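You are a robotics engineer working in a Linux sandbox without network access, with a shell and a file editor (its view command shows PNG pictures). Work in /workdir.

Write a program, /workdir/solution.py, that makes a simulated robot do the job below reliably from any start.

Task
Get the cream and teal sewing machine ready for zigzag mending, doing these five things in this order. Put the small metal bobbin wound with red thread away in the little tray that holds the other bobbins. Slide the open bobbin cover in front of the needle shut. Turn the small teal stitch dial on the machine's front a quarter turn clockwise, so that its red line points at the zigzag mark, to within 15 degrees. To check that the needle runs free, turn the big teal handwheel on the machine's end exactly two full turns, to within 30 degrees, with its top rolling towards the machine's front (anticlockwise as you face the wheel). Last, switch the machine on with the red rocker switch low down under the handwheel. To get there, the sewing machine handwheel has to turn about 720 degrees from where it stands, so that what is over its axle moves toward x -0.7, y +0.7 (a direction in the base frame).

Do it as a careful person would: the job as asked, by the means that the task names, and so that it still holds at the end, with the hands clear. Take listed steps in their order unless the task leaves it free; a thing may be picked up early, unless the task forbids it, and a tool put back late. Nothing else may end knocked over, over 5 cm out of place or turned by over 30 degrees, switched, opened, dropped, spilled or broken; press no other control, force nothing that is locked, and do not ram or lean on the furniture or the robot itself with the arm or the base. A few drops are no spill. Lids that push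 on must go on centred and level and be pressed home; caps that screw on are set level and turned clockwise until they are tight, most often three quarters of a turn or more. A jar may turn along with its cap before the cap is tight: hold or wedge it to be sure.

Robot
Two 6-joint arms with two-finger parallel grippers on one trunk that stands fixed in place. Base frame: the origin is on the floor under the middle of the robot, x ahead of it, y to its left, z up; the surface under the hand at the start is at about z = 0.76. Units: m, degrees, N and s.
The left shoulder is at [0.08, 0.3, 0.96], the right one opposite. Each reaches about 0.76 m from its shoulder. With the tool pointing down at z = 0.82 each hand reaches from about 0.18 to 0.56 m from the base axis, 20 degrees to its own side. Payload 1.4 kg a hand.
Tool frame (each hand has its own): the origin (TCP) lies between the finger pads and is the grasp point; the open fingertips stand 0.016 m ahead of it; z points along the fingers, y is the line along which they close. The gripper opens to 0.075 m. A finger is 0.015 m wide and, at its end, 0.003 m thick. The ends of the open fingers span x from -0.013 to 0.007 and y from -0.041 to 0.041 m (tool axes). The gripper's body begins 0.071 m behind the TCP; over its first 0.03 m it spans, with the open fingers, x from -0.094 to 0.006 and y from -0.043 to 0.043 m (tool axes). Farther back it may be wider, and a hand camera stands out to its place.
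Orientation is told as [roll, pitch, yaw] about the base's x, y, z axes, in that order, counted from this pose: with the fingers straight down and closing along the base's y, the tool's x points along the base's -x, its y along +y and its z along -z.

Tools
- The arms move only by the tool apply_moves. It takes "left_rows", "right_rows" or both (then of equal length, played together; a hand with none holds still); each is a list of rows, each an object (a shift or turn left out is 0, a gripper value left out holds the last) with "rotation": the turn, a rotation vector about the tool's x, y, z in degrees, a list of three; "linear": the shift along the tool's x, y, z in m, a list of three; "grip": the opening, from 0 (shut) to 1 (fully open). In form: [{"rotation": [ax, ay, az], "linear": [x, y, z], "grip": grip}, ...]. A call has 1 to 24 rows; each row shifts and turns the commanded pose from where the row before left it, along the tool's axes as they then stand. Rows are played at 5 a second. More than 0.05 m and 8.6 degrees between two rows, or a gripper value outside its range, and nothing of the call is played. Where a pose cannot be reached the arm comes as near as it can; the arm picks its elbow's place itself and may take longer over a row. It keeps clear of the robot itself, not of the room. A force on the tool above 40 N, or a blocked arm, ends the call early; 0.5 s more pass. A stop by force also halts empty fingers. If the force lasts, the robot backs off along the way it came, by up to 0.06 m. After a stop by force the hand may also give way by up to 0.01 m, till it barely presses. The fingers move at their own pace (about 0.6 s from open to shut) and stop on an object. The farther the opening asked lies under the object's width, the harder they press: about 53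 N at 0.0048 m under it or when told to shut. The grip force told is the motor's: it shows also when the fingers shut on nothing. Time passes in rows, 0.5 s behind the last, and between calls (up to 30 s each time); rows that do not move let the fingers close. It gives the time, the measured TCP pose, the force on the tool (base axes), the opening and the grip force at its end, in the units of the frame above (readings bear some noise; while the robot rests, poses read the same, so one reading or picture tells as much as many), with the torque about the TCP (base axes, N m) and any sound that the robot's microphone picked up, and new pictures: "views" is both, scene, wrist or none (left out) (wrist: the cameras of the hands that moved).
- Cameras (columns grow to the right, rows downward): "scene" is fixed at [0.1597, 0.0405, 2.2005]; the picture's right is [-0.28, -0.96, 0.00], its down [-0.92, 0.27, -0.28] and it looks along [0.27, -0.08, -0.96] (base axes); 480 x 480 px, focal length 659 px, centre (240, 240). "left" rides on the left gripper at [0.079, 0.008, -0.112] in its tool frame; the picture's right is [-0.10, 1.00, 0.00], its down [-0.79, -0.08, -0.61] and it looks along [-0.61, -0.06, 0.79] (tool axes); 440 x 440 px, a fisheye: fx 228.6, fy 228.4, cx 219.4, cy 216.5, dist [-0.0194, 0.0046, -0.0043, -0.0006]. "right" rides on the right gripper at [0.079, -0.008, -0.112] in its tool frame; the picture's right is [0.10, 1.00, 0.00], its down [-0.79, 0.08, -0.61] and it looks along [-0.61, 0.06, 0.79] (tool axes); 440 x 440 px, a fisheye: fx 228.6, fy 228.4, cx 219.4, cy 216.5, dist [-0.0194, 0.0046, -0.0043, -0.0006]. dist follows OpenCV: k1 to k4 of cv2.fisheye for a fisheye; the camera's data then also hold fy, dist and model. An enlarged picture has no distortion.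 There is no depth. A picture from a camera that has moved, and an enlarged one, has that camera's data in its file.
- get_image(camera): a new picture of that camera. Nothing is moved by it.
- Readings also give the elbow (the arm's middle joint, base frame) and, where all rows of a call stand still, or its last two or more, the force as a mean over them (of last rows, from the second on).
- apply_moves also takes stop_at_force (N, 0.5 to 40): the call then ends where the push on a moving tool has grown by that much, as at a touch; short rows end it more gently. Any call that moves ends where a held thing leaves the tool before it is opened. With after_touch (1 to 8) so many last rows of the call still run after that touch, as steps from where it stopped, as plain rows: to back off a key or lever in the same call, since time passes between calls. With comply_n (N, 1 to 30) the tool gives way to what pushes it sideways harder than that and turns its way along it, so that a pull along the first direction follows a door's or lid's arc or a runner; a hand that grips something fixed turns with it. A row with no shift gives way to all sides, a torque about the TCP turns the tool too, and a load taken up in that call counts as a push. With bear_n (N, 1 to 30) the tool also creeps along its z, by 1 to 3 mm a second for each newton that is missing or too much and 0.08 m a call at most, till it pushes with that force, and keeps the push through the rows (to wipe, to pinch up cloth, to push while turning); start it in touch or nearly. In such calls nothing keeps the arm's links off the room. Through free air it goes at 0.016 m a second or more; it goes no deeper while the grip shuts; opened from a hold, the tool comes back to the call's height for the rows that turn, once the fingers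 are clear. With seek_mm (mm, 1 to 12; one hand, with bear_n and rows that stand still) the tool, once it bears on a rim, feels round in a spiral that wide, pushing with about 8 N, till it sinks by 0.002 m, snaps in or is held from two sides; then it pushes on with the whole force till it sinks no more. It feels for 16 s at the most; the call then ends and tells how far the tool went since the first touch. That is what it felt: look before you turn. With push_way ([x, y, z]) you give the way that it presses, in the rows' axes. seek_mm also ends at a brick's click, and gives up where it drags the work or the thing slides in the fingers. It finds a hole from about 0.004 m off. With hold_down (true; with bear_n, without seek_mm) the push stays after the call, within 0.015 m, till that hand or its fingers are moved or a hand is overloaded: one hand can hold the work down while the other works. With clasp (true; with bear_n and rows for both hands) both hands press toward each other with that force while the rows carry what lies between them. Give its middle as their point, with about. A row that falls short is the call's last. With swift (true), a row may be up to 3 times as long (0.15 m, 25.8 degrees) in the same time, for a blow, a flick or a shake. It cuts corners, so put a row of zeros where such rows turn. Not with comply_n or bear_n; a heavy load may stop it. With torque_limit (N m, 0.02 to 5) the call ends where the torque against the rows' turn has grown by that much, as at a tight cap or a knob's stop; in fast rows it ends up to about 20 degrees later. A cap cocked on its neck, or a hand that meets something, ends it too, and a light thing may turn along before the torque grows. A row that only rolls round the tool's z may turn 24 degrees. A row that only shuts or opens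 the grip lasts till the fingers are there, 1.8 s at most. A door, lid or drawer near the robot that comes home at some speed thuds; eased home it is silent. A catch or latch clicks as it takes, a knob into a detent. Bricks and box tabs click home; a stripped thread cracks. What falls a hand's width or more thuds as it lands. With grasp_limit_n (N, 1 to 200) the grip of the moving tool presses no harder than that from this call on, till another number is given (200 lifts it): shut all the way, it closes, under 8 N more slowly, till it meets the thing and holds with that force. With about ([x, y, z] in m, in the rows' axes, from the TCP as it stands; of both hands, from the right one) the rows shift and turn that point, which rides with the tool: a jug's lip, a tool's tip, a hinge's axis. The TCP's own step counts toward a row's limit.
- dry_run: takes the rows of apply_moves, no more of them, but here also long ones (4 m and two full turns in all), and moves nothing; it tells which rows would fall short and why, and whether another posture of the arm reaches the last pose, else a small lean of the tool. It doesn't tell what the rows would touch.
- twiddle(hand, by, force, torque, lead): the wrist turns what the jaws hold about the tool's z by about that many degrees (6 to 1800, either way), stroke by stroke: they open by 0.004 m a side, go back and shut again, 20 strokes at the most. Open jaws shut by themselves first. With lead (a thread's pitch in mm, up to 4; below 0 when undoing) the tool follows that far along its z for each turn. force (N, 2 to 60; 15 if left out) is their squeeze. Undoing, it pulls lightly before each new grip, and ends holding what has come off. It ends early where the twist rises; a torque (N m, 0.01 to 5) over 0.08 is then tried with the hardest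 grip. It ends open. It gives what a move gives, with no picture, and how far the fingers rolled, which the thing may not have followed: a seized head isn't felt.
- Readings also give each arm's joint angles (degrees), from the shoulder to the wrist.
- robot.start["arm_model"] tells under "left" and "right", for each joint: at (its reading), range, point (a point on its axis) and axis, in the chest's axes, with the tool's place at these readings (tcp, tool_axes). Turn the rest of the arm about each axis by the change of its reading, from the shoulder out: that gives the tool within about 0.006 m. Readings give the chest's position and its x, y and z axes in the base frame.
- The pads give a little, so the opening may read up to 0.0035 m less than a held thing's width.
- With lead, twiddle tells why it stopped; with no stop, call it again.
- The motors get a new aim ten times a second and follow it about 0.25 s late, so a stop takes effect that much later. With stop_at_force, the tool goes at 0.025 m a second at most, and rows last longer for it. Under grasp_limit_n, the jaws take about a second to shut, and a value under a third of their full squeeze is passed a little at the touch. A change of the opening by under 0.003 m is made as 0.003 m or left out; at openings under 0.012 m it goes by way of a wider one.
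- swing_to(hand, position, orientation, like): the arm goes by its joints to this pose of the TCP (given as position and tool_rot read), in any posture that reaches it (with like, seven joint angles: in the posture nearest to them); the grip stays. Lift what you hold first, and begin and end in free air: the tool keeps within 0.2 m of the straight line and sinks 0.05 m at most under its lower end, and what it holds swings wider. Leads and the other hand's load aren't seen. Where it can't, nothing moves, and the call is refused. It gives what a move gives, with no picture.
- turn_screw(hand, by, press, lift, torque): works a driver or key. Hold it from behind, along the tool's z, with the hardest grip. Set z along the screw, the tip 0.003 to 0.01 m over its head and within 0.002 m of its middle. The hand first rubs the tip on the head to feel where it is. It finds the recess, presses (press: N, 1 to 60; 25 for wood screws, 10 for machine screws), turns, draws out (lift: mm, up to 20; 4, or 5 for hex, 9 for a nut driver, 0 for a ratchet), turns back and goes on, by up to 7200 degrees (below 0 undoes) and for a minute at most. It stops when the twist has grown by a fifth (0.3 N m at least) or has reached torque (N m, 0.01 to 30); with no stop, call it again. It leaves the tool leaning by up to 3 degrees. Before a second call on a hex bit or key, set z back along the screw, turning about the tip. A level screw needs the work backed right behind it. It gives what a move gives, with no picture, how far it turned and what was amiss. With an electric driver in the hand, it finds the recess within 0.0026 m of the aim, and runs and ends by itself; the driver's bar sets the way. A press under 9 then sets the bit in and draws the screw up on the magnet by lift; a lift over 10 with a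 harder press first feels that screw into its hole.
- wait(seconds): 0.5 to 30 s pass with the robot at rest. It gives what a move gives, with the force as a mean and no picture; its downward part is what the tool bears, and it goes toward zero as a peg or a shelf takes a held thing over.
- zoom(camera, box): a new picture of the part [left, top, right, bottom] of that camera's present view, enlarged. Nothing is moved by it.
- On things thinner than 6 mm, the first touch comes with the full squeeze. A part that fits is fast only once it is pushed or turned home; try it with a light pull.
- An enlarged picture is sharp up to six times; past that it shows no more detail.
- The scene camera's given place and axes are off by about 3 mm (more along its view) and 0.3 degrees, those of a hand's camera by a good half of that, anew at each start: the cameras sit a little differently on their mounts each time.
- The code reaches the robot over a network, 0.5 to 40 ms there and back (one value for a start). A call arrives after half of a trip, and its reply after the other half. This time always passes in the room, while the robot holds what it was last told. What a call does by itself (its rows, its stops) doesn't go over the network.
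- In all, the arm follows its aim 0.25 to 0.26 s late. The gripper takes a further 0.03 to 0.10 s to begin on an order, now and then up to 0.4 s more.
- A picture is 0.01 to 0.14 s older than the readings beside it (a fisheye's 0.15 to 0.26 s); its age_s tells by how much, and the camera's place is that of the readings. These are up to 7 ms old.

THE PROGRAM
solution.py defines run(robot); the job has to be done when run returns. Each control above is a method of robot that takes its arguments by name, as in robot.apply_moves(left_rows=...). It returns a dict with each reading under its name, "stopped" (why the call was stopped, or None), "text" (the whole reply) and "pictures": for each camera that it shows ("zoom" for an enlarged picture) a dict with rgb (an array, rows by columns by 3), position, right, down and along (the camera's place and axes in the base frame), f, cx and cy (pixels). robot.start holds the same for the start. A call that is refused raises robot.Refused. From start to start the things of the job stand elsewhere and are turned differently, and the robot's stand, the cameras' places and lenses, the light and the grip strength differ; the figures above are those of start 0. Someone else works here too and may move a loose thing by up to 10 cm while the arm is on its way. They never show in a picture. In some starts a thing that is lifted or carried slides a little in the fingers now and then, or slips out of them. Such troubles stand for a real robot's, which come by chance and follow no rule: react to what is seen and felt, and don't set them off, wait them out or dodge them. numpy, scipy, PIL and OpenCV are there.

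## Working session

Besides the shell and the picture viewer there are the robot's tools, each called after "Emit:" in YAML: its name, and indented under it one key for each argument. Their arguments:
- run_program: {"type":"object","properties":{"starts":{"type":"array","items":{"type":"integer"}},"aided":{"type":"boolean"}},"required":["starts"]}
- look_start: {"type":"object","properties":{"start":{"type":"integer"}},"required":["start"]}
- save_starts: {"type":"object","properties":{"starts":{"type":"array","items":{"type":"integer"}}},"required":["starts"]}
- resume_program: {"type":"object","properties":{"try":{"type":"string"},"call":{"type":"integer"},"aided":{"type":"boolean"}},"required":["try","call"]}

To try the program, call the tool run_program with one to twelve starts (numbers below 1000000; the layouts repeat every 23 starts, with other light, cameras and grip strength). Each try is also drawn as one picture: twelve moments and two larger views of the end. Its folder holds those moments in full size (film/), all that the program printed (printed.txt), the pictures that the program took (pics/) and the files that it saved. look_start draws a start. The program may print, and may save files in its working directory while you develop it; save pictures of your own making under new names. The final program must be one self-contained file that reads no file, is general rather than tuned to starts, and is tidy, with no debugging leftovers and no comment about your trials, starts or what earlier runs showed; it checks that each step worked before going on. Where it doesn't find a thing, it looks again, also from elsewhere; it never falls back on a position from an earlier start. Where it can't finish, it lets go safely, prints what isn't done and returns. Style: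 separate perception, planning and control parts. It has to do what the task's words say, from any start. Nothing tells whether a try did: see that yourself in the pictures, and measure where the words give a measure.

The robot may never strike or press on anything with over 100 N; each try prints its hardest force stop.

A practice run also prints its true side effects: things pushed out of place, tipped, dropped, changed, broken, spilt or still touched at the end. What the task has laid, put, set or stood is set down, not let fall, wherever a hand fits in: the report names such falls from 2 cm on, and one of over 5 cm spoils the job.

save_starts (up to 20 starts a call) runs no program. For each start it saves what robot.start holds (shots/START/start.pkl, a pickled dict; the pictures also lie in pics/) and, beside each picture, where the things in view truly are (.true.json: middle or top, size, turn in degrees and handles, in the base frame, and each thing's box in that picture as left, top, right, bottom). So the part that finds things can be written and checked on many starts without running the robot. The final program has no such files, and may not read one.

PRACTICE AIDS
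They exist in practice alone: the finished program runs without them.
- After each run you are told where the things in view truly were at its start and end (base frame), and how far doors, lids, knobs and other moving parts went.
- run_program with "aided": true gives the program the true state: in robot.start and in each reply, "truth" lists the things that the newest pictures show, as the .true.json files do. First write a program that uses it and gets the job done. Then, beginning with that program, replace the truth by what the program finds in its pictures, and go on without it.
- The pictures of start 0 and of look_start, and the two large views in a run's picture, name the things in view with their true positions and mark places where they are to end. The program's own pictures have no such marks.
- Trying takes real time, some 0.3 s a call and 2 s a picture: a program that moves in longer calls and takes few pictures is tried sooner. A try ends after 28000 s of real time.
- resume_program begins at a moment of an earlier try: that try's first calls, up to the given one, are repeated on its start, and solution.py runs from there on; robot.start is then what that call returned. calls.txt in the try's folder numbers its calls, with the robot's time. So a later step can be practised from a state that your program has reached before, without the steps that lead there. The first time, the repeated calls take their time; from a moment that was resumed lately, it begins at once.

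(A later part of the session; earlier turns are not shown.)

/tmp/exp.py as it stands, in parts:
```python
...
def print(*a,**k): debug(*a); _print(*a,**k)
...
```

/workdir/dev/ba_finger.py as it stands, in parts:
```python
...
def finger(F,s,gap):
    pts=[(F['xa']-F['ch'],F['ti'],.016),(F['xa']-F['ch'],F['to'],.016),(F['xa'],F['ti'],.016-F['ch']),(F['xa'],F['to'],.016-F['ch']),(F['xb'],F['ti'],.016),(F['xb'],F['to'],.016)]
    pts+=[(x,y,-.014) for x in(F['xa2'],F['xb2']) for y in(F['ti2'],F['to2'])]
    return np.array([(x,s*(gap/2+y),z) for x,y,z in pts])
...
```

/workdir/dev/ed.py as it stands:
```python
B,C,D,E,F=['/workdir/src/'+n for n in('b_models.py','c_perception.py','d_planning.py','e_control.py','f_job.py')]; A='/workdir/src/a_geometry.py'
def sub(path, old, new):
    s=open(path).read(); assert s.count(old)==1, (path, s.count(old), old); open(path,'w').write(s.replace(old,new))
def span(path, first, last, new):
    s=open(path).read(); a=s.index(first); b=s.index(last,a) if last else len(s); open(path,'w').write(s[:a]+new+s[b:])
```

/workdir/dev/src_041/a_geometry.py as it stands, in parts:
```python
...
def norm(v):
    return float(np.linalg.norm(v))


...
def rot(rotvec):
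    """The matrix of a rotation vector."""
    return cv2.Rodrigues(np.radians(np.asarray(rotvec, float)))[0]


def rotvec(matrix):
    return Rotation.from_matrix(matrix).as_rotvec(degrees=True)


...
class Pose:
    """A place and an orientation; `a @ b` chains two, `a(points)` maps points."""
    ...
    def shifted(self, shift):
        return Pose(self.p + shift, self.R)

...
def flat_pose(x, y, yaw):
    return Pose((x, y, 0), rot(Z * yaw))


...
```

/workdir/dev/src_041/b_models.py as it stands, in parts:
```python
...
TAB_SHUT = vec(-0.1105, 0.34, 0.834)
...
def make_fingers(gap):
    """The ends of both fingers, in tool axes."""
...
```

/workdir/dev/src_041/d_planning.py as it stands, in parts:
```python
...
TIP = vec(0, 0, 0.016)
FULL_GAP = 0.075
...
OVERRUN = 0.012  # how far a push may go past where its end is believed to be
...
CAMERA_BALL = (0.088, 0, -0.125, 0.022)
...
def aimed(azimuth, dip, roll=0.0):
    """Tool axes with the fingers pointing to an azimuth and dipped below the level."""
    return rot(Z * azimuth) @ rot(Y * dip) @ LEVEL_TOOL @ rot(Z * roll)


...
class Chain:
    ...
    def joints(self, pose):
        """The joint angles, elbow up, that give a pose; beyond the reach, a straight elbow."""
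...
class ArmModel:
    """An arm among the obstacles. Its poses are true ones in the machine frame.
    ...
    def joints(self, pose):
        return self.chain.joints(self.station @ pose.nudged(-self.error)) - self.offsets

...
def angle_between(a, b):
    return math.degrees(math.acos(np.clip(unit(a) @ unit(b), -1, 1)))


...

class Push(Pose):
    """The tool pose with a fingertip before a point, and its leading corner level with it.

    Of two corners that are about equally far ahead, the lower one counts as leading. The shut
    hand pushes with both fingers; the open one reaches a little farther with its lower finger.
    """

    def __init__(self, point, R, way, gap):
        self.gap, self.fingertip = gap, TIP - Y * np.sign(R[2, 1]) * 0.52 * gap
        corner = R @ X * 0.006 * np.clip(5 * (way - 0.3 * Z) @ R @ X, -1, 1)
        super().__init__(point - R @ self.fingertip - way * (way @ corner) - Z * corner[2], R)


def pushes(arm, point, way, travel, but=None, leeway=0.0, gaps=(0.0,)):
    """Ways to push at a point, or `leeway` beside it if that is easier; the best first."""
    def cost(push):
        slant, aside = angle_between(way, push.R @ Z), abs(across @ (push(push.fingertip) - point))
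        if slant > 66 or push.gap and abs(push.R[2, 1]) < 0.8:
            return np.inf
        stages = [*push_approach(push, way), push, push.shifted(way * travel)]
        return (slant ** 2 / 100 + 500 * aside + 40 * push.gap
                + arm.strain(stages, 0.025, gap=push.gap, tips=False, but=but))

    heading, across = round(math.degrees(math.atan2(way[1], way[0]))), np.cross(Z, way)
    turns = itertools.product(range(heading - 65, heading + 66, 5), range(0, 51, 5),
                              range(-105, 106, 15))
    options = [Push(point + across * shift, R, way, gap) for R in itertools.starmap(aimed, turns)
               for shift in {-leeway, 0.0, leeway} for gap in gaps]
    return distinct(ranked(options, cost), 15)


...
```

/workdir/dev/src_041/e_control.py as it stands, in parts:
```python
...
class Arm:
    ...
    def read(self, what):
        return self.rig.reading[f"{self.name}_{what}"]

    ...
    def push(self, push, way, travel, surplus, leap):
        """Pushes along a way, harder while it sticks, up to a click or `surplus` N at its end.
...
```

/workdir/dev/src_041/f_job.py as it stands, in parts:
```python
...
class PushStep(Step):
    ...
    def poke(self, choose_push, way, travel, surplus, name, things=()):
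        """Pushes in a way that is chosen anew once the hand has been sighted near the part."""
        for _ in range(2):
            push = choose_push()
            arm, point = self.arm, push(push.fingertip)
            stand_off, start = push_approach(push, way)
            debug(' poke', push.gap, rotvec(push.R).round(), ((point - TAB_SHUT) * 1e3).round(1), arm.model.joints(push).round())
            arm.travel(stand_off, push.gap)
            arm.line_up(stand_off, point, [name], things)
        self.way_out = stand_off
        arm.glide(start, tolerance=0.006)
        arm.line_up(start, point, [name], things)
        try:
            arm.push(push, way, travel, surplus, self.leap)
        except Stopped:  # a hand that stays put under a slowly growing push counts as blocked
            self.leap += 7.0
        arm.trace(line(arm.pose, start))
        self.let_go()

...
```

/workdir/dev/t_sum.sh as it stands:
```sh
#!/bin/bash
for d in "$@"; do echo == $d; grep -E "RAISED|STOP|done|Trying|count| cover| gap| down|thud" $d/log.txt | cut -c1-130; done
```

Emit:
run_program:
  starts: [870,19,23,45]
  aided: true

```text
start 870: the program ran to its end; ended at 680 s after 459 calls; force stops 0; side effects: none; picture: runs/042_start870/film.png
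truly, at the start (base frame, m): bobbin middle [0.699, 0.214, 0.766], turned -37.0 degrees; bobbin tray top [0.735, 0.283, 0.763], turned 135.0 degrees; sewing machine bobbin cover middle [0.801, 0.175, 0.837], slid to 0.042 (shut 0.0, open 0.042); sewing machine stitch dial middle [0.634, -0.059, 0.96], turned to 0.0 degrees (shut 0.0, open 180.0); sewing machine handwheel middle [0.642, -0.164, 1.0], turned to -0.0 degrees (shut 0.0, open 360.0); sewing machine power switch middle [0.633, -0.145, 0.805], turned to -7.0 degrees (shut -7.0, open 7.0); pin cushion middle [0.42, -0.219, 0.78]; folded top middle [0.578, -0.34, 0.836], turned -129.0 degrees; folded shirt middle [0.573, -0.343, 0.813], turned -128.0 degrees; folded jeans middle [0.573, -0.338, 0.78], turned -130.0 degrees; thread spool middle [0.348, -0.093, 0.786], turned 135.0 degrees; thread spool middle [0.397, -0.072, 0.786], turned 135.0 degrees; thread spool middle [0.419, -0.023, 0.786], turned 135.0 degrees; bobbin middle [0.685, 0.305, 0.77], turned 45.0 degrees; sewing desk right top drawer middle [0.484, -0.102, 0.623], slid to 0.0 (shut 0.0, open 0.343); bobbin middle [0.713, 0.333, 0.77], turned 45.0 degrees
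truly, at the end (base frame, m): bobbin middle [0.722, 0.287, 0.77], turned -26.0 degrees; bobbin tray top [0.735, 0.283, 0.763], turned 135.0 degrees; sewing machine bobbin cover middle [0.83, 0.146, 0.837], slid to 0.0014 (shut 0.0, open 0.042); sewing machine stitch dial middle [0.634, -0.059, 0.96], turned to 90.0 degrees (shut 0.0, open 180.0); sewing machine handwheel middle [0.642, -0.164, 1.0], turned to 718.7 degrees (shut 0.0, open 360.0); sewing machine power switch middle [0.633, -0.145, 0.805], turned to 7.0 degrees (shut -7.0, open 7.0); pin cushion middle [0.42, -0.219, 0.78]; folded top middle [0.578, -0.34, 0.836], turned -129.0 degrees; folded shirt middle [0.573, -0.343, 0.813], turned -128.0 degrees; folded jeans middle [0.573, -0.338, 0.78], turned -130.0 degrees; thread spool middle [0.348, -0.093, 0.786], turned 135.0 degrees; thread spool middle [0.397, -0.072, 0.786], turned 135.0 degrees
truly, parts that move: sewing machine bobbin cover slides from 0 (shut) to 42 (open) mm: 42 at the start, 1.4 to 42 on the way, 1.4 at the end; sewing machine stitch dial turns from 0 (shut) to 180 (open) degrees: 0 at the start, 0 to 90.2 on the way, 90 at the end; sewing machine handwheel turns from 0 (shut) to 360 (open) degrees: -0 at the start, -0 to 718.7 on the way, 718.7 at the end; sewing machine power switch turns from -7 (shut) to 7 (open) degrees: -7 at the start, -7 to 7 on the way, 7 at the end; sewing desk right top drawer slides from 0 (shut) to 343 (open) mm: 0 at the start, 0 to 0 on the way, 0 at the end; sewing machine speed slider slides from 0 (shut) to 50 (open) mm: 0 at the start, 0 to 0 on the way, 0 at the end; sewing machine start button slides from 0 (shut) to 2 (open) mm: -0 at the start, -0 to -0 on the way, -0 at the end; sewing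 machine presser foot slides from 0 (shut) to 12 (open) mm: 12 at the start, 11.9 to 12 on the way, 11.9 at the end
All done.

start 19: the program ran to its end; ended at 1081 s after 693 calls; force stops 0; side effects: none; picture: runs/042_start19/film.png
truly, at the start (base frame, m): bobbin middle [0.699, 0.214, 0.766], turned -37.0 degrees; bobbin tray top [0.735, 0.283, 0.763], turned 135.0 degrees; sewing machine bobbin cover middle [0.801, 0.175, 0.837], slid to 0.042 (shut 0.0, open 0.042); sewing machine stitch dial middle [0.634, -0.059, 0.96], turned to 0.0 degrees (shut 0.0, open 180.0); sewing machine handwheel middle [0.642, -0.164, 1.0], turned to -0.0 degrees (shut 0.0, open 360.0); sewing machine power switch middle [0.633, -0.145, 0.805], turned to -7.0 degrees (shut -7.0, open 7.0); pin cushion middle [0.42, -0.219, 0.78]; folded top middle [0.578, -0.34, 0.836], turned -129.0 degrees; folded shirt middle [0.573, -0.343, 0.813], turned -128.0 degrees; folded jeans middle [0.573, -0.338, 0.78], turned -130.0 degrees; thread spool middle [0.348, -0.093, 0.786], turned 135.0 degrees; thread spool middle [0.397, -0.072, 0.786], turned 135.0 degrees; thread spool middle [0.419, -0.023, 0.786], turned 135.0 degrees; bobbin middle [0.685, 0.305, 0.77], turned 45.0 degrees; sewing desk right top drawer middle [0.484, -0.102, 0.623], slid to 0.0 (shut 0.0, open 0.343); bobbin middle [0.713, 0.333, 0.77], turned 45.0 degrees
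truly, at the end (base frame, m): bobbin middle [0.727, 0.287, 0.77], turned -23.0 degrees; bobbin tray top [0.735, 0.283, 0.763], turned 135.0 degrees; sewing machine bobbin cover middle [0.831, 0.145, 0.837], slid to 0.0 (shut 0.0, open 0.042); sewing machine stitch dial middle [0.634, -0.059, 0.96], turned to 90.0 degrees (shut 0.0, open 180.0); sewing machine handwheel middle [0.642, -0.164, 1.0], turned to 719.1 degrees (shut 0.0, open 360.0); sewing machine power switch middle [0.633, -0.145, 0.805], turned to 7.0 degrees (shut -7.0, open 7.0); pin cushion middle [0.42, -0.219, 0.78]; folded top middle [0.578, -0.34, 0.836], turned -129.0 degrees; folded shirt middle [0.573, -0.343, 0.813], turned -128.0 degrees; folded jeans middle [0.573, -0.338, 0.78], turned -130.0 degrees; thread spool middle [0.348, -0.093, 0.786], turned 135.0 degrees; thread spool middle [0.397, -0.072, 0.786], turned 135.0 degrees
truly, parts that move: sewing machine bobbin cover slides from 0 (shut) to 42 (open) mm: 42 at the start, 0 to 42 on the way, 0 at the end; sewing machine stitch dial turns from 0 (shut) to 180 (open) degrees: 0 at the start, 0 to 90.6 on the way, 90 at the end; sewing machine handwheel turns from 0 (shut) to 360 (open) degrees: -0 at the start, -0 to 719.2 on the way, 719.1 at the end; sewing machine power switch turns from -7 (shut) to 7 (open) degrees: -7 at the start, -7 to 7 on the way, 7 at the end; sewing desk right top drawer slides from 0 (shut) to 343 (open) mm: 0 at the start, 0 to 0 on the way, 0 at the end; sewing machine speed slider slides from 0 (shut) to 50 (open) mm: 0 at the start, 0 to 0 on the way, 0 at the end; sewing machine start button slides from 0 (shut) to 2 (open) mm: -0 at the start, -0 to -0 on the way, -0 at the end; sewing machine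 needle bar slides from 0 (shut) to 11 (open) mm: 0 at the start, 0 to 0.9 on the way, 0.9 at the end
Trying to slide the bobbin cover shut: the cover isn't quite shut.
Trying to slide the bobbin cover shut: the cover isn't quite shut.
Trying to slide the bobbin cover shut: the cover isn't quite shut.
Trying to slide the bobbin cover shut: the cover isn't quite shut.
STOP 382 stopped in row 4 (left hand): the arm was blocked (hand on something outside); the commanded pose is now the measured one
All done.

start 23: the program ran to its end; ended at 656 s after 449 calls; force stops 0; side effects: none; picture: runs/042_start23/film.png
truly, at the start (base frame, m): bobbin middle [0.569, 0.117, 0.766], turned 166.0 degrees; bobbin tray top [0.665, 0.212, 0.763], turned 135.0 degrees; sewing machine bobbin cover middle [0.73, 0.104, 0.837], slid to 0.042 (shut 0.0, open 0.042); sewing machine stitch dial middle [0.563, -0.129, 0.96], turned to 0.0 degrees (shut 0.0, open 180.0); sewing machine handwheel middle [0.572, -0.234, 1.0], turned to -0.0 degrees (shut 0.0, open 360.0); sewing machine power switch middle [0.563, -0.215, 0.805], turned to -7.0 degrees (shut -7.0, open 7.0); pin cushion middle [0.349, -0.29, 0.78]; folded top middle [0.507, -0.411, 0.836], turned -129.0 degrees; folded shirt middle [0.502, -0.414, 0.813], turned -128.0 degrees; folded jeans middle [0.502, -0.409, 0.78], turned -130.0 degrees; thread spool middle [0.327, -0.143, 0.786], turned 135.0 degrees; thread spool middle [0.277, -0.164, 0.786], turned 135.0 degrees; thread spool middle [0.348, -0.093, 0.786], turned 135.0 degrees; bobbin middle [0.614, 0.234, 0.77], turned 45.0 degrees; bobbin middle [0.643, 0.262, 0.77], turned 45.0 degrees; sewing desk right top drawer middle [0.413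, -0.173, 0.623], slid to 0.0 (shut 0.0, open 0.343)
truly, at the end (base frame, m): bobbin middle [0.646, 0.221, 0.77], turned 172.0 degrees; bobbin tray top [0.665, 0.212, 0.763], turned 135.0 degrees; sewing machine bobbin cover middle [0.76, 0.074, 0.837], slid to 0.0 (shut 0.0, open 0.042); sewing machine stitch dial middle [0.563, -0.129, 0.96], turned to 90.0 degrees (shut 0.0, open 180.0); sewing machine handwheel middle [0.572, -0.234, 1.0], turned to 720.6 degrees (shut 0.0, open 360.0); sewing machine power switch middle [0.562, -0.215, 0.805], turned to 7.0 degrees (shut -7.0, open 7.0); sewing machine middle [0.728, -0.078, 0.915], turned -135.0 degrees; sewing machine speed slider middle [0.701, -0.02, 1.011], slid to 0.0 (shut 0.0, open 0.05); sewing machine start button middle [0.778, 0.054, 0.95], slid to -0.0 (shut 0.0, open 0.002); pin cushion middle [0.349, -0.29, 0.78]; sewing machine needle bar middle [0.813, 0.021, 0.891], slid to 0.0009 (shut 0.0, open 0.011); sewing machine presser foot middle [0.824, 0.01, 0.89], slid to 0.0119 (shut 0.0, open 0.012); folded top middle [0.507, -0.411, 0.836], turned -129.0 degrees; bobbin middle [0.687, 0.162, 0.77], turned 45.0 degrees; bobbin middle [0.663, 0.186, 0.77], turned 45.0 degrees; folded shirt middle [0.502, -0.414, 0.813], turned -128.0 degrees
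truly, parts that move: sewing machine bobbin cover slides from 0 (shut) to 42 (open) mm: 42 at the start, -0 to 42 on the way, 0 at the end; sewing machine stitch dial turns from 0 (shut) to 180 (open) degrees: 0 at the start, 0 to 90.3 on the way, 90 at the end; sewing machine handwheel turns from 0 (shut) to 360 (open) degrees: -0 at the start, -0 to 720.6 on the way, 720.6 at the end; sewing machine power switch turns from -7 (shut) to 7 (open) degrees: -7 at the start, -7 to 7 on the way, 7 at the end; sewing desk right top drawer slides from 0 (shut) to 343 (open) mm: 0 at the start, 0 to 0 on the way, 0 at the end; sewing machine speed slider slides from 0 (shut) to 50 (open) mm: 0 at the start, 0 to 0 on the way, 0 at the end; sewing machine start button slides from 0 (shut) to 2 (open) mm: -0 at the start, -0 to -0 on the way, -0 at the end; sewing machine needle bar slides from 0 (shut) to 11 (open) mm: 0 at the start, 0 to 0.9 on the way, 0.9 at the end
Stopped: no free way for the right arm.
All done.

start 45: the program ran to its end; ended at 831 s after 591 calls; force stops 0; side effects: none; picture: runs/042_start45/film.png
truly, at the start (base frame, m): bobbin middle [0.494, 0.183, 0.766], turned 67.0 degrees; bobbin tray top [0.47, 0.27, 0.763], turned 180.0 degrees; sewing machine bobbin cover middle [0.593, 0.24, 0.837], slid to 0.042 (shut 0.0, open 0.042); sewing machine stitch dial middle [0.64, -0.043, 0.96], turned to 0.0 degrees (shut 0.0, open 180.0); sewing machine handwheel middle [0.72, -0.112, 1.0], turned to -0.0 degrees (shut 0.0, open 360.0); sewing machine power switch middle [0.7, -0.104, 0.805], turned to -7.0 degrees (shut -7.0, open 7.0); bobbin middle [0.419, 0.29, 0.77], turned 90.0 degrees; thread spool middle [0.462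, -0.27, 0.786], turned -180.0 degrees; bobbin middle [0.419, 0.25, 0.77], turned 90.0 degrees; bobbin middle [0.453, 0.29, 0.77], turned 90.0 degrees; bobbin tray middle [0.47, 0.27, 0.766], turned 180.0 degrees; bobbin middle [0.487, 0.29, 0.77], turned 90.0 degrees; thread spool middle [0.482, -0.22, 0.786], turned -180.0 degrees; bobbin middle [0.487, 0.25, 0.77], turned 90.0 degrees; bobbin middle [0.521, 0.29, 0.77], turned 90.0 degrees; thread spool middle [0.462, -0.17, 0.786], turned -180.0 degrees
truly, at the end (base frame, m): bobbin middle [0.452, 0.262, 0.77], turned 65.0 degrees; bobbin tray top [0.47, 0.27, 0.763], turned 180.0 degrees; sewing machine bobbin cover middle [0.635, 0.24, 0.837], slid to 0.0 (shut 0.0, open 0.042); sewing machine stitch dial middle [0.64, -0.043, 0.96], turned to 90.0 degrees (shut 0.0, open 180.0); sewing machine handwheel middle [0.72, -0.112, 1.0], turned to 718.9 degrees (shut 0.0, open 360.0); sewing machine power switch middle [0.7, -0.104, 0.805], turned to 7.0 degrees (shut -7.0, open 7.0); thread spool middle [0.462, -0.27, 0.786], turned -180.0 degrees; bobbin middle [0.419, 0.29, 0.77], turned 90.0 degrees; bobbin middle [0.419, 0.25, 0.77], turned 90.0 degrees; bobbin middle [0.453, 0.29, 0.77], turned 90.0 degrees; thread spool middle [0.482, -0.22, 0.786], turned -180.0 degrees; bobbin middle [0.487, 0.29, 0.77], turned 90.0 degrees; bobbin tray middle [0.47, 0.27, 0.766], turned 180.0 degrees; thread spool middle [0.462, -0.17, 0.786], turned -180.0 degrees; bobbin middle [0.487, 0.25, 0.77], turned 90.0 degrees; bobbin middle [0.521, 0.29, 0.77], turned 90.0 degrees
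truly, parts that move: sewing machine bobbin cover slides from 0 (shut) to 42 (open) mm: 42 at the start, -0 to 42 on the way, 0 at the end; sewing machine stitch dial turns from 0 (shut) to 180 (open) degrees: 0 at the start, 0 to 90 on the way, 90 at the end; sewing machine handwheel turns from 0 (shut) to 360 (open) degrees: -0 at the start, -0.4 to 719.6 on the way, 718.9 at the end; sewing machine power switch turns from -7 (shut) to 7 (open) degrees: -7 at the start, -7 to 7 on the way, 7 at the end; sewing machine start button slides from 0 (shut) to 2 (open) mm: -0 at the start, -0 to -0 on the way, -0 at the end; sewing machine speed slider slides from 0 (shut) to 50 (open) mm: 0 at the start, 0 to 0 on the way, 0 at the end; sewing machine needle bar slides from 0 (shut) to 11 (open) mm: 0 at the start, 0 to 1.1 on the way, 1.1 at the end; sewing machine presser foot slides from 0 (shut) to 12 (open) mm: 12 at the start, 11.9 to 12 on the way, 11.9 at the end
All done.
```

```bash
cd /workdir; dev/t_sum.sh runs/042_*
```

```text
== runs/042_start19
  43  gap 0.0186 [ 0.3  0.1 -0.7]
  69  down [2.6 1.  4. ] 0.0185
  76 done put the red bobbin in the tray 108.9
  80  cover 41.2 (92, np.float64(0.9583333333333334))
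 139  cover 30.4 (89, np.float64(0.9270833333333334))
 139 RAISED the cover isn't quite shut _run_module_as_main>_run_code><module>>run>run>carry_out>do
 139 Trying to slide the bobbin cover shut: the cover isn't quite shut.
 143  cover 30.4 (89, np.float64(0.9270833333333334))
 195  cover 28.1 (89, np.float64(0.9270833333333334))
 195 RAISED the cover isn't quite shut _run_module_as_main>_run_code><module>>run>run>carry_out>do
 195 Trying to slide the bobbin cover shut: the cover isn't quite shut.
 199  cover 28.0 (89, np.float64(0.9270833333333334))
 252  cover 24.4 (89, np.float64(0.9270833333333334))
 252 RAISED the cover isn't quite shut _run_module_as_main>_run_code><module>>run>run>carry_out>do
 252 Trying to slide the bobbin cover shut: the cover isn't quite shut.
 256  cover 24.4 (88, np.float64(0.9166666666666666))
 312  cover 22.1 (90, np.float64(0.9375))
 312 RAISED the cover isn't quite shut _run_module_as_main>_run_code><module>>run>run>carry_out>do
 312 Trying to slide the bobbin cover shut: the cover isn't quite shut.
 316  cover 22.0 (92, np.float64(0.9583333333333334))
 382 STOP 382 stopped in row 4 (left hand): the arm was blocked (hand on something outside); the commanded pose is now the measure
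 382 RAISED stopped in row 4 (left hand):  run>carry_out>do>poke>push>press>play
 389  cover -0.2 (89, np.float64(0.9270833333333334))
 389 done slide the bobbin cover shut 615.5
 393 count -0.5 0.0 621.5
 419 count 89.5 90.5 666.2
 419 done set the dial to zigzag 666.2
 424 count 0.0 0.0 677.8
 491 count 237.2 240.0 782.6
 557 count 474.0 240.0 886.5
 623 count 684.3 209.1 985.3
 646 count 719.1 35.7 1019.6
 646 done turn the handwheel twice round 1019.6
 691 done switch the machine on 1075.0
 693 All done.
== runs/042_start23
  44  gap 0.0182 [-0.3 -0.4 -0.8]
  73  down [0.2 0.5 2. ] 0.0182
  80 done put the red bobbin in the tray 108.8
  84  cover 41.7 (91, np.float64(0.9479166666666666))
 161  cover -0.5 (78, np.float64(0.8210526315789474))
 161 done slide the bobbin cover shut 211.7
 165 count -0.4 0.0 218.3
 195 count 89.5 90.4 267.9
 195 done set the dial to zigzag 267.9
 200 count 0.0 0.0 279.2
 265 count 241.4 240.0 381.0
 332 count 485.5 240.0 485.8
 384 count 683.3 199.3 567.3
 407 count 723.4 36.7 603.1
 407 done turn the handwheel twice round 603.1
 449 done switch the machine on 656.1
 449 RAISED no free way for the right arm _run_module_as_main>_run_code><module>>run>run>park>travel
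 449 All done.
== runs/042_start45
  38  gap 0.0194 [-1.2  1.2 -0.7]
  56  down [-0.   0.2 -2.1] 0.0194
  62 done put the red bobbin in the tray 85.5
  66  cover 40.4 (88, np.float64(0.9166666666666666))
 140  cover -1.7 (59, np.float64(0.7195121951219512))
 140 done slide the bobbin cover shut 198.0
 144 count 0.4 0.0 203.3
 170 count 88.5 89.6 244.5
 170 done set the dial to zigzag 244.5
 176 count 0.0 0.0 258.0
 298 count 241.1 240.0 432.4
 400 count 479.0 240.0 578.3
 513 count 688.8 204.9 730.8
 535 count 719.1 31.2 758.6
 535 done turn the handwheel twice round 758.6
 589 done switch the machine on 824.7
 591 All done.
== runs/042_start870
  43  gap 0.0183 [ 0.4 -0.7 -0.1]
  64  down [1.3 0.2 1.6] 0.0183
  71 done put the red bobbin in the tray 102.8
  75  cover 41.3 (89, np.float64(0.9270833333333334))
 151  cover 1.2 (84, np.float64(0.875))
 151 done slide the bobbin cover shut 218.3
 155 count -0.4 0.0 224.2
 181 count 89.4 90.4 268.0
 181 done set the dial to zigzag 268.0
 186 count 0.0 0.0 279.3
 252 count 237.7 240.0 379.8
 319 count 474.6 240.0 482.6
 387 count 682.6 208.6 582.4
 409 count 718.9 37.4 615.0
 409 done turn the handwheel twice round 615.0
 457 done switch the machine on 673.6
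 459 All done.
```

```bash
cd /workdir && awk '$1>=80 && $1<=195' runs/042_start19/log.txt | grep -E "  N | poke|  R |  V " | cut -c1-110; echo ...; awk '$1>=316 && $1<=389' runs/042_start19/log.txt | grep -E "  N | poke" | cut -c1-110
```

```text
  80   V ['tab'] True 86/1.00 1.0 [ 0.  -5.1  1.1] [-0.4 -0.2 -0.8 -2.1 -0.7 -0.8] 55.9
  80  poke 0.075 [-96.  21. -41.] [-45.8 -11.   -1.5] [  8.  75.  65. -41. 103. 107.]
  86   V ['tab'] True 78/1.00 1.0 [-1.5  0.1  0.8] [-0.2 -0.1 -1.  -2.2 -0.5 -0.7] 80.1
  88  poke 0.075 [-96.  21. -41.] [-45.8 -11.   -1.5] [  8.  75.  64. -41. 104. 106.]
  92   V ['tab'] True 77/0.99 0.22 [-0.3  1.1  0.1] [-0.1  0.1 -0.8 -2.5 -0.5 -0.6] 79.8
  98   V ['tab'] True 78/0.99 0.3 [-1.6  1.5  0.1] [ 0.   0.1 -0.8 -2.6 -0.5 -0.5] 72.1
 102   R [-12.8  -2.    0. ] [0.  0.9 0.2 0.2 0.2 0.2]
 103   R [-10.7   0.4   0.7] [0.1 0.8 0.5 0.2 0.3 0.2]
 104   R [-8.5 -0.1  0.9] [0.1 0.7 0.5 0.6 0.4 0.2]
 105   R [-7.4 -0.6  0.1] [ 0.1  1.  -0.2  1.2  0.3  0.1]
 106   R [-3.2 -0.3 -0.6] [ 0.1  1.1 -0.5  1.1  0.3  0.1]
 108   N 0.0 [-1.5  0.9 -2.3] 1.4 64.1 [ 0.2  0.8 -0.   0.6  0.3  0.1]
 110   N 0.1 [-1.4  2.5 -1.3] 2.2 63.7 [ 0.2  0.9 -0.2  0.7 -0.   0.1]
 112   N 1.2 [-0.8  2.7 -2.6] 3.7 63.3 [ 0.5  0.6  0.   0.1 -0.8  0.4]
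 114   N 2.1 [-0.9  2.6 -3. ] 5.5 63.3 [ 0.9  0.3 -0.2  0.  -1.3  0.4]
 116   N 3.4 [-1.1  2.2 -3.9] 7.9 63.4 [ 1.1 -0.1 -0.3 -0.3 -2.1  0.5]
 118   N 4.9 [ 15.  -21.2  -3.6] 8.0 63.4 [-0.  -0.6 -0.2 -0.4 -0.6  0.6]
 120   N 3.1 [ 30.2 -12.7  18. ] -2.8 55.6 [ 0.2  1.3 -0.4  0.8  0.3  0.4]
 123   N 1.7 [43.5 -5.  14.6] -8.0 44.4 [0.2 0.9 1.  1.3 0.8 0.2]
 126   N 0.4 [52.2 -1.2 15.1] -8.0 35.2 [-0.1  1.6  0.7  2.4  0.5  0. ]
 129   N 0.0 [58.9  1.  13.5] -8.0 22.0 [ 0.1 -0.3  2.9  3.6  0.6  0. ]
 139   V ['tab'] True 84/1.00 1.0 [ 0.9 -0.5 -0.4] [ 0.   0.2 -0.7 -2.7 -0.5 -0.4] 52.7
 143   V ['tab'] True 84/1.00 1.0 [ 2.  -2.3 -0. ] [ 0.   0.2 -0.7 -2.7 -0.5 -0.4] 52.8
 143  poke 0.075 [-96.  21. -41.] [-35.  -11.   -1.5] [  8.  77.  60. -38. 103. 107.]
 149   V ['tab'] True 75/0.96 1.0 [-0.8  0.5  0.1] [ 0.1  0.2 -0.8 -2.7 -0.4 -0.4] 76.9
 150  poke 0.075 [-96.  21. -41.] [-35.  -11.   -1.5] [  9.  78.  59. -39. 105. 106.]
 154   V ['tab'] True 72/0.92 0.21 [-2.   2.8  0.2] [ 0.1  0.2 -0.8 -2.8 -0.4 -0.4] 77.0
 160   V ['tab'] True 79/1.00 0.31 [-0.6 -0.  -0.1] [ 0.2  0.2 -0.8 -2.8 -0.4 -0.3] 68.1
 163   R [-13.3   0.4   2.3] [ 0.2  1.  -0.   0.6  0.7 -0. ]
 164   R [-10.1   0.1   1.5] [0.2 0.7 0.3 1.  0.5 0. ]
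 165   R [-8.9 -0.5 -2.3] [ 0.2  0.9 -0.2  0.8  0.6  0.1]
 166   R [-5.8 -1.1 -0.2] [ 0.1  1.2 -0.7  0.9  0.2  0.2]
 167   R [-2.1  1.   1. ] [0.  1.  0.  0.5 0.1 0.2]
 169   N 0.0 [-1.3  1.6 -0.7] 0.4 59.2 [ 0.2  0.9  0.   0.6 -0.   0.2]
 171   N 0.7 [-1.4  1.2 -1.2] 1.2 59.2 [ 0.5  0.9 -0.4  0.6 -0.3  0.2]
 173   N 2.0 [-1.   1.  -2.3] 2.6 59.2 [ 0.7  0.7 -0.4  0.2 -1.   0.4]
 175   N 3.0 [-1.2  0.5 -2.4] 4.0 59.3 [ 1.1  0.4 -0.7  0.1 -1.5  0.4]
 177   N 4.4 [ 12.9 -19.5   1. ] 3.4 59.3 [ 0.   0.1 -0.7  0.7 -0.4  0.3]
 179   N 2.7 [ 27.8 -12.7  13.5] -4.7 50.5 [ 0.1  1.  -0.   0.7  0.6  0. ]
 182   N 1.4 [38.1 -6.  13. ] -8.0 40.4 [-0.1  1.4  0.5  1.4  0.2 -0.1]
 185   N 0.1 [46.9 -0.  14.1] -8.0 26.3 [-0.1 -0.1  3.7  1.3  0.3 -0.3]
 195   V ['tab'] True 84/1.00 1.0 [ 1.2 -0.8  0.2] [ 0.1  0.3 -0.8 -2.8 -0.4 -0.3] 51.6
...
 316  poke 0.075 [75. 82. 91.] [-23.9 -11.    1.5] [  10.   79.   54.  -35.   75. -106.]
 322  poke 0.075 [75. 82. 91.] [-23.9 -11.    1.5] [  10.   80.   54.  -35.   75. -106.]
 343   N 0.0 [-2.2  0.4 -0.2] 0.1 55.0 [ 0.3  1.5 -0.8  0.5  1.  -0.2]
 345   N 0.4 [ 0.5 -0.3  0.4] -0.1 53.9 [ 0.2  1.4 -0.4  0.2  0.5 -0.2]
 347   N 0.0 [4.  0.  0.4] -0.3 51.7 [ 0.3  1.6 -0.8  0.6  1.  -0.2]
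 349   N 0.2 [ 7.2 -0.3  0.2] -0.4 50.0 [ 0.2  1.7 -1.2  0.7  0.6 -0.2]
 351   N 0.4 [11.4 -0.   0.3] -0.6 47.4 [ 0.3  1.6 -0.6  0.   0.4 -0.1]
 353   N 0.3 [15.3  0.1  0.1] -0.6 44.7 [ 0.3  1.5 -0.8  0.5  0.6 -0.1]
 355   N 0.4 [17.1 -0.   0.3] -0.8 43.4 [ 0.3  1.5 -0.9  0.5  0.6 -0. ]
 357   N 0.5 [19.6  0.3  0.1] -0.8 41.4 [ 0.3  1.4 -0.3 -0.   0.5 -0. ]
 359   N 0.2 [21.   0.5  0.1] -0.9 40.2 [ 0.4  1.8 -1.1  0.6  0.8 -0. ]
 361   N 0.6 [24.8  0.8 -0.2] -0.8 36.8 [ 0.4  0.7  1.1 -0.8  0.3 -0. ]
 363   N 0.0 [26.2  1.  -0. ] -0.8 34.9 [ 0.3  1.5 -0.6  0.5  0.7  0. ]
 365   N 0.3 [27.1  1.6 -0.1] -0.7 33.7 [ 0.5  1.6 -1.   0.5  0.6  0. ]
 367   N 1.0 [28.2  2.  -0.7] -0.3 31.4 [ 0.5  0.9  0.2 -0.3 -0.4  0. ]
 369   N 1.6 [27.9  1.1 -1.1] 0.3 32.5 [ 0.7  1.7 -2.2  1.5 -0.7  0.1]
 371   N 2.8 [28.7  1.8 -1.3] 1.1 31.1 [ 1.   0.7 -0.4 -0.1 -1.4  0.1]
 373   N 3.7 [28.6  1.8 -1.3] 1.9 31.1 [ 1.2  1.  -1.2  0.3 -2.   0.2]
 375   N 5.2 [28.9  1.8 -1.8] 3.0 30.4 [ 1.7  0.3 -0.3 -0.7 -2.7  0.4]
 377   N 6.8 [28.3  0.6 -2.2] 4.3 32.2 [ 2.2  0.8 -2.5  0.4 -3.4  0.3]
 379   N 9.1 [27.9 -0.  -2.5] 5.8 32.7 [ 2.8  0.3 -2.1 -0.6 -4.6  0.5]
 381   N 12.4 [27.2 -0.3 -2.7] 7.4 33.9 [ 3.8  0.1 -2.9 -0.8 -6.2  0.4]
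```

```bash
cd /workdir && awk '$1>=75 && $1<=151' runs/042_start870/log.txt | grep -E "  N | poke" | cut -c1-110
```

```text
  75  poke 0.075 [-96.  21. -41.] [-45.9 -11.   -1.5] [  8.  75.  65. -41. 103. 107.]
  85  poke 0.075 [-85.  35. -35.] [-45.6 -11.    0. ] [  8.  76.  65. -48.  99.  90.]
 103   N 0.0 [-0.7 -0.5 -0.9] 0.5 64.3 [ 0.2  1.1 -1.   0.6  0.3  0.1]
 105   N 0.0 [1.1 0.3 0.1] 0.5 63.6 [ 0.3  1.2 -1.2  0.6  0.3  0.1]
 107   N 0.1 [ 4.2  0.1 -0.2] 0.6 62.2 [ 0.3  1.2 -1.5  1.   0.3  0.1]
 109   N 0.4 [ 7.3  0.2 -0.1] 0.6 60.9 [ 0.4  1.3 -1.6  0.8  0.1  0.1]
 111   N 0.7 [11.1 -0.1 -0.2] 0.7 59.1 [ 0.4  1.1 -1.2  0.8  0.  -0.1]
 113   N 0.7 [13.7  0.1 -0.2] 0.9 57.9 [ 0.5  1.2 -1.8  1.1  0.3 -0.1]
 115   N 1.1 [17.2 -0.1 -0.1] 0.9 56.3 [ 0.5  1.1 -1.5  0.5 -0.5  0.1]
 117   N 1.3 [20.7  0.2 -0. ] 0.9 54.5 [ 0.6  1.  -1.5  0.8 -0.3  0.1]
 119   N 1.5 [24.2  0.  -0.1] 1.0 52.7 [ 0.7  1.1 -1.5  0.5 -0.5  0. ]
 121   N 1.6 [27.9  0.1 -0. ] 1.0 50.6 [ 0.6  1.1 -1.3  0.3 -0.7  0.1]
 123   N 1.7 [31.5  0.2 -0. ] 1.0 48.5 [ 0.7  1.1 -1.4  0.4 -0.6  0.2]
 125   N 1.8 [33.5  0.2 -0.1] 1.0 47.2 [ 0.8  1.  -1.1 -0.  -0.6  0.2]
 127   N 1.8 [35.3  0.1 -0.1] 1.1 46.1 [ 0.8  1.1 -1.3 -0.1 -0.5  0.2]
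 129   N 1.9 [36.4  0.1 -0.1] 1.1 45.4 [ 0.8  1.3 -1.8  0.3 -0.8  0.2]
 131   N 2.5 [38.5  0.2 -0.1] 1.2 44.0 [ 0.9  0.8 -1.2 -0.  -1.   0.2]
 133   N 2.4 [40.2  0.2 -0.1] 1.3 42.7 [ 1.   0.9 -1.4  0.2 -0.9  0.2]
 135   N 2.7 [42.   0.5 -0.1] 1.3 41.2 [ 1.   0.8 -1.1 -0.1 -1.1  0.2]
 137   N 2.8 [43.5  0.9 -0.4] 1.6 39.9 [ 1.   0.9 -1.2 -0.3 -1.4  0.2]
 139   N 3.1 [45.3  1.  -0.5] 1.8 38.7 [ 1.1  0.9 -1.2 -0.5 -1.5  0.2]
 141   N 3.3 [ 56.8 -12.6   6.2] -1.9 36.8 [ 0.1  0.9 -0.8 -0.2 -0.9  0.3]
```

```bash
cd /workdir && cat dev/load.py; cat dev/r3.py; python - <<'EOF'
import numpy as np
src=''.join(open('src/'+n).read() for n in ['a_geometry.py','b_models.py','c_perception.py','d_planning.py'])
exec(src)
np.set_printoptions(precision=1,suppress=True,linewidth=160)
for rv,pt in (([-96,21,-41],[-45.8,-11,-1.5]),([-85,35,-35],[-45.6,-11,0]),([75,82,91],[-23.9,-11,1.5])):
    R=rot(rv); ft=TIP-Y*np.sign(R[2,1])*0.52*0.075
    P=Pose(TAB_SHUT+np.array(pt)*1e-3-R@ft,R)
    print('axes x,y,z',R.T.round(2).tolist(), 'az',np.degrees(np.arctan2(R[1,2],R[0,2])).round(),'dip',np.degrees(np.arcsin(-R[2,2])).round())
    for part in make_fingers(0.075).parts:
        print(((P(part.points[::2])-TAB_SHUT)*1e3).round(1).tolist())
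    print('cam',(P(CAMERA_BALL[:3])-TAB_SHUT)*1e3)
    print('body',((P([(x,y,z) for x in(-0.094,0.006) for y in(-0.043,0.043) for z in(-0.071,)])-TAB_SHUT)*1e3).round().tolist())
EOF
```

```text
import glob,pickle,json,sys,time
debug=print
for f in sorted(glob.glob('/workdir/src/[a-z]_*.py')): exec(compile(open(f).read(),f,'exec'))
from PIL import Image
np.set_printoptions(precision=4,suppress=True,linewidth=160)
def true_station(T):
    w=[t for t in T if 'handwheel' in t['name']][0]
    ym=unit(-np.array(w['axis']));xm=np.cross(ym,[0,0,1])
    return Pose(np.array(w['pivot'])*[1,1,0],np.array([xm,ym,[0,0,1]]).T)
def draw(fit,k,size=480):
    pic=fit.pictures[k]; z=size/pic.size; im=cv2.resize(pic.rgb*(.75+.25*pic.free[...,None]),(size,size),interpolation=cv2.INTER_CUBIC).clip(0,255).astype(np.uint8)
    for m in fit._outlines(pic):
        for u in m.pixels*z: cv2.circle(im,(int(u[0]*8-4),int(u[1]*8-4)),8,(255,0,255),-1,cv2.LINE_AA,3)
    return im
def sheet(ims,cols,out='view/a.png'):
    ims=list(ims)
    while len(ims)%cols: ims.append(ims[0]*0)
    Image.fromarray(np.vstack([np.hstack(ims[i:i+cols]) for i in range(0,len(ims),cols)])).save(out)
"r3.py run_dir last_call [calls to draw...] : replays with the run's own solution.py"
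import sys
src=open(sys.argv[1]+'/solution.py').read().split('\nimport pickle\n')[0]
exec(open('/workdir/dev/load.py').read().replace("for f in sorted","exec(src)\nfor f in [] and sorted"))
exec(open('/workdir/dev/replay.py').read().replace("exec(open('/workdir/dev/load.py').read())",""))
import io,contextlib
R=Replay(sys.argv[1]); R.log=R.log[:int(sys.argv[2].split(':')[-1])+1]; lo=int(sys.argv[2].split(':')[0]) if ':' in sys.argv[2] else 0; _i=Fit.__init__
def init2(self,*a,**k): _i(self,*a,**k); self.call=R.k
Fit.__init__=init2
with contextlib.redirect_stdout(io.StringIO()):
    try: run(R)
    except End: pass
last={}
for k,f in enumerate(FITS):
    if any(f.carrier.slack[3:]) and f.call>=lo: last[f.call]=f
print('replayed',R.k,'of',len(R.log))
if len(sys.argv)<4:
    for c,f in last.items(): print(c,R.log[c-2][2].get('clock'),summary(f))
ims=[]
for k in sys.argv[3:]: ims+=[draw(last[int(k)],j,440) for j in range(len(last[int(k)].pictures))]
if ims: sheet(ims,4)
axes x,y,z [[0.76, -0.6, 0.26], [0.14, -0.23, -0.96], [0.63, 0.77, -0.09]] az 50.0 dip 5.0
[[-53.5, 4.5, 73.4], [-53.2, 1.0, 74.3], [-61.0, 10.4, 70.9], [-72.3, -18.7, 76.3], [-99.2, 2.5, 67.2]]
[[-42.9, -13.2, 0.7], [-42.5, -16.7, 1.6], [-50.4, -7.3, -1.8], [-61.7, -36.4, 3.6], [-88.6, -15.2, -5.5]]
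cam [ -73.9 -162.6   71.8]
body [[-184.0, -2.0, 61.0], [-172.0, -23.0, -21.0], [-108.0, -62.0, 87.0], [-96.0, -82.0, 4.0]]
axes x,y,z [[0.71, -0.7, 0.0], [-0.0, -0.0, -1.0], [0.7, 0.71, -0.0]] az 45.0 dip 0.0
[[-42.7, -13.9, 76.8], [-42.7, -17.5, 76.8], [-49.7, -6.9, 76.8], [-63.6, -35.4, 76.8], [-88.7, -10.4, 76.8]]
[[-42.7, -13.9, 1.2], [-42.7, -17.6, 1.2], [-49.7, -6.9, 1.2], [-63.6, -35.4, 1.2], [-88.7, -10.5, 1.2]]
cam [ -82.4 -173.1   39.1]
body [[-174.0, -7.0, 82.0], [-174.0, -7.0, -4.0], [-103.0, -77.0, 82.0], [-103.0, -77.0, -4.0]]
axes x,y,z [[-0.31, 0.91, 0.26], [0.16, -0.22, 0.96], [0.94, 0.34, -0.08]] az 20.0 dip 5.0
[[-25.0, -7.5, 3.7], [-28.2, -6.0, 4.6], [-21.9, -16.6, 1.2], [-53.2, -17.5, 6.2], [-42.1, -49.9, -2.9]]
[[-12.7, -23.9, 76.5], [-16.0, -22.4, 77.4], [-9.6, -33.0, 73.9], [-40.9, -33.9, 79.0], [-29.8, -66.3, 69.8]]
cam [-177.    12.6   73.2]
body [[-77.0, -126.0, -20.0], [-63.0, -145.0, 63.0], [-108.0, -35.0, 6.0], [-94.0, -53.0, 89.0]]
```

```bash
cd /workdir && for d in runs/0[1-4]*; do f=$d/log.txt; [ -f $f ] || f=$d/printed.txt; [ -f $f ] || continue; v=$(grep -E " cover (-?[0-9])" $f | sed -E 's/.* cover (-?[0-9.]+).*/\1/' | tr '\n' ' '); [ -n "$v" ] && echo -n "$(basename $d): $v| "; done; echo; cat dev/t_plan.py; cat dev/x11.py
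```

```text
014_start1: 40.1 -1.8 | 015_start1: 40.7 -1.7 | 015_start3: 40.6 -0.8 | 016_start25: 40.7 -1.1 | 016_start26: 41.0 32.4 32.5 -0.5 | 016_start32: 40.5 -1.7 | 017_start28: 41.8 -0.5 | 017_start30: 40.3 -1.3 | 017_start31: 41.0 -1.6 | 017_start35: 40.1 -1.7 | 017_start43: 41.1 -1.1 | 018_start46: 42.4 0.1 | 018_start50: 42.0 0.0 | 018_start51: 41.5 -0.4 | 018_start55: 40.2 -1.5 | 018_start57: 41.0 -0.4 | 018_start66: 40.5 -1.8 | 019_start53: 40.4 -1.4 | 019_start58: 40.2 -1.5 | 019_start69: 41.1 -0.6 | 019_start72: 41.0 -0.9 | 019_start84: 41.1 -0.7 | 026_start2322: 40.4 -1.3 | 026_start870: 41.2 9.0 9.0 9.0 8.9 8.6 8.4 8.3 | 029_start2322: 40.5 -1.5 | 029_start31: 41.0 -1.6 | 029_start685: 40.5 -1.5 | 029_start870: 41.3 4.6 4.8 3.5 3.9 3.1 3.1 3.4 0.4 | 031_start19: 42.6 1.5 | 031_start51: 41.5 -0.3 | 031_start57: 41.1 -0.5 | 031_start870: 41.4 0.6 | 032_start19: 41.5 0.0 | 032_start26: 41.0 -0.5 | 032_start42: 42.1 0.0 | 032_start870: 41.4 4.4 4.4 0.0 | 042_start19: 41.2 30.4 30.4 28.1 28.0 24.4 24.4 22.1 22.0 -0.2 | 042_start23: 41.7 -0.5 | 042_start45: 40.4 -1.7 | 042_start870: 41.3 1.2 | 
"t_plan.py what [runs] : plans with arm models learnt from recorded sightings"
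exec(open('/workdir/dev/load.py').read())
np.set_printoptions(precision=1)
def ang(R):
    d=R@Z; az=np.degrees(np.arctan2(d[1],d[0])); dip=np.degrees(np.arcsin(-d[2])); return round(az),round(dip),round(rotvec(aimed(az,dip).T@R)[2])
def models(run,upto):
    rows=pickle.load(open(f'runs/{run}/sights2.pkl','rb')); out={}
    for name,sign in (('left',-1),('right',1)):
        m=ArmModel(sign); m.station=Pose(rows[0]['sp'],rows[0]['sR']); out[name]=m
        for r in rows:
            if r['name']==name:
                m.learn(r['q'],Pose(r['p'],r['R'])@Pose(r['rp'],r['rR']).inverse@m.chain.pose(r['q']))
                if upto(r): break
    return out
what=sys.argv[1]
for run in sys.argv[2:]:
    t=time.time()
    if what=='wheel':
        arm=models(run,lambda r:r['p'][1]<-0.03 and r['p'][2]>0.95 and abs(r['p'][0])<0.02)['right']; o=knob_grips(arm,WHEEL)
        print(run,'%.1fs'%(time.time()-t),[(round(c),g.bite,g.tilt,int(g.first),int(g.last),round(min(arm.joints(g.pose(a))[2] for a in np.linspace(g.first,g.last,9)))) for c,g in o[:5]])
    if what=='switch':
        arm=models(run,lambda r:r['p'][1]<-0.0 and r['p'][2]<0.88)['right']; o=pushes(arm,SWITCH_TOP,Y,0.004)
        print(run,[(ang(q.R),round(angle_between(q.R@Z,Y)),round(arm.joints(q)[2])) for q in o[:4]])
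    if what=='cover':
        arm=models(run,lambda r:False)['left']; p=TAB_SHUT-X*0.042
        o=pushes(arm,p,X,0.042+OVERRUN,'cover',0.011,(0.0,FULL_GAP))
        print(run,[(ang(q.R),q.gap,round((q(q.fingertip)-p)[1]*1e3),round(arm.joints(q.shifted(X*0.042))[2])) for q in o[:3]])

def run(robot):
    rig=Rig(robot); station=find_machine(rig)
    for arm in rig.arms: arm.model.station=station
    rig.arms[1].park(); rig.arms[0].find_bearings(); carry_out(ShutCover(rig))
    for arm in rig.arms: arm.park()
```

```bash
cd /workdir && python - <<'EOF'
exec(open('dev/ed.py').read())
span(D,"class Push(Pose):","def pushes(",'''class Push(Pose):
    """The tool pose that has the leading corner of a fingertip at a point.

    Of two corners that are about equally far ahead, the lower one counts as leading. The shut
    hand pushes with both fingers; the open one reaches a little farther with its lower finger.
    """

    def __init__(self, point, R, way, gap):
        self.point, self.gap = point, gap
        self.fingertip = TIP - Y * np.sign(R[2, 1]) * 0.52 * gap
        corner = X * 0.006 * np.clip(5 * (way - 0.3 * Z) @ R @ X, -1, 1)
        super().__init__(point - R @ (self.fingertip + corner), R)


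''')
sub(D,"slant, aside = angle_between(way, push.R @ Z), abs(across @ (push(push.fingertip) - point))","slant, aside = angle_between(way, push.R @ Z), norm(push.point - point)")
sub(F,"arm, point = self.arm, push(push.fingertip)","arm, point = self.arm, push.point")
EOF
cat > dev/t_cov.py <<'EOF'
exec(open('/workdir/dev/load.py').read())
np.set_printoptions(precision=1)
def ang(R):
    d=R@Z; az=np.degrees(np.arctan2(d[1],d[0])); dip=np.degrees(np.arcsin(-d[2])); return round(az),round(dip),round(rotvec(aimed(az,dip).T@R)[2])
for st,off in (((0.651,-0.156,-45),(0,0.1,-0.8,-2.6,-0.5,-0.5)),((0.651,-0.156,-45),(0,0.3,0,3,0.5,0.5)),((0.58,-0.226,-45),(0,0,0,0,0,0)),((0.77,-0.05,0),(0,0,0,0,0,0))):
    arm=ArmModel(-1); arm.station=flat_pose(*st); arm.offsets=np.array(off,float); p=TAB_SHUT-X*0.042
    for lee in map(float,sys.argv[1:]):
        o=pushes(arm,p,X,0.042+OVERRUN,'cover',lee,(0.0,FULL_GAP))
        print(st,lee,[(ang(q.R),q.gap,round((q.point-p)[1]*1e3),round(arm.joints(q.shifted(X*0.042))[2])) for q in o[:4]])
EOF
python dev/t_cov.py 0.009 0.011; grep -h " poke" runs/042_start{23,45}/log.txt | head -3
```

```text
(0.651, -0.156, -45) 0.009 [((15, 0, 105), 0.075, -9, 52), ((20, 0, 90), 0.075, -9, 52), ((35, 0, -60), 0.075, -9, 52), ((40, 0, -75), 0.075, -9, 53)]
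(0.651, -0.156, -45) 0.011 [((15, 0, 105), 0.075, -11, 53), ((15, 0, 90), 0.075, -11, 52), ((20, 0, 75), 0.075, -11, 52), ((35, 0, -60), 0.075, -11, 53)]
(0.651, -0.156, -45) 0.009 [((20, 0, 90), 0.075, -9, 52), ((15, 0, 105), 0.075, -9, 51), ((40, 0, -75), 0.075, -9, 52), ((35, 0, -60), 0.075, -9, 51)]
(0.651, -0.156, -45) 0.011 [((15, 0, 90), 0.075, -11, 51), ((15, 0, 105), 0.075, -11, 52), ((20, 0, 75), 0.075, -11, 51), ((35, 0, -60), 0.075, -11, 52)]
(0.58, -0.226, -45) 0.009 [((-5, 5, 75), 0.0, 0, 70), ((0, 10, 90), 0.0, 0, 72), ((10, 5, -75), 0.0, 0, 57), ((10, 10, 75), 0.0, 0, 75)]
(0.58, -0.226, -45) 0.011 [((-5, 5, 75), 0.0, 0, 70), ((0, 10, 90), 0.0, 0, 72), ((10, 5, -75), 0.0, 0, 57), ((10, 10, 75), 0.0, 0, 75)]
(0.77, -0.05, 0) 0.009 [((0, 15, -60), 0.0, 0, 111), ((0, 15, 60), 0.0, 0, 111), ((0, 15, 75), 0.0, 0, 111), ((-5, 15, 90), 0.0, 0, 113)]
(0.77, -0.05, 0) 0.011 [((0, 15, -60), 0.0, 0, 111), ((0, 15, 60), 0.0, 0, 111), ((0, 15, 75), 0.0, 0, 111), ((5, 15, -90), 0.0, 0, 113)]
  84  poke 0.0 [64. 76. 52.] [-42.    0.    1.1] [  7.  72.  76. -47.  46. -78.]
  91  poke 0.0 [64. 76. 52.] [-42.    0.    1.1] [  7.  72.  75. -46.  46. -78.]
 407  poke 0.0 [-16. 120.  47.] [  90.2 -349.   -12.3] [ 12.  31. 126. -36. 104.  36.]
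```

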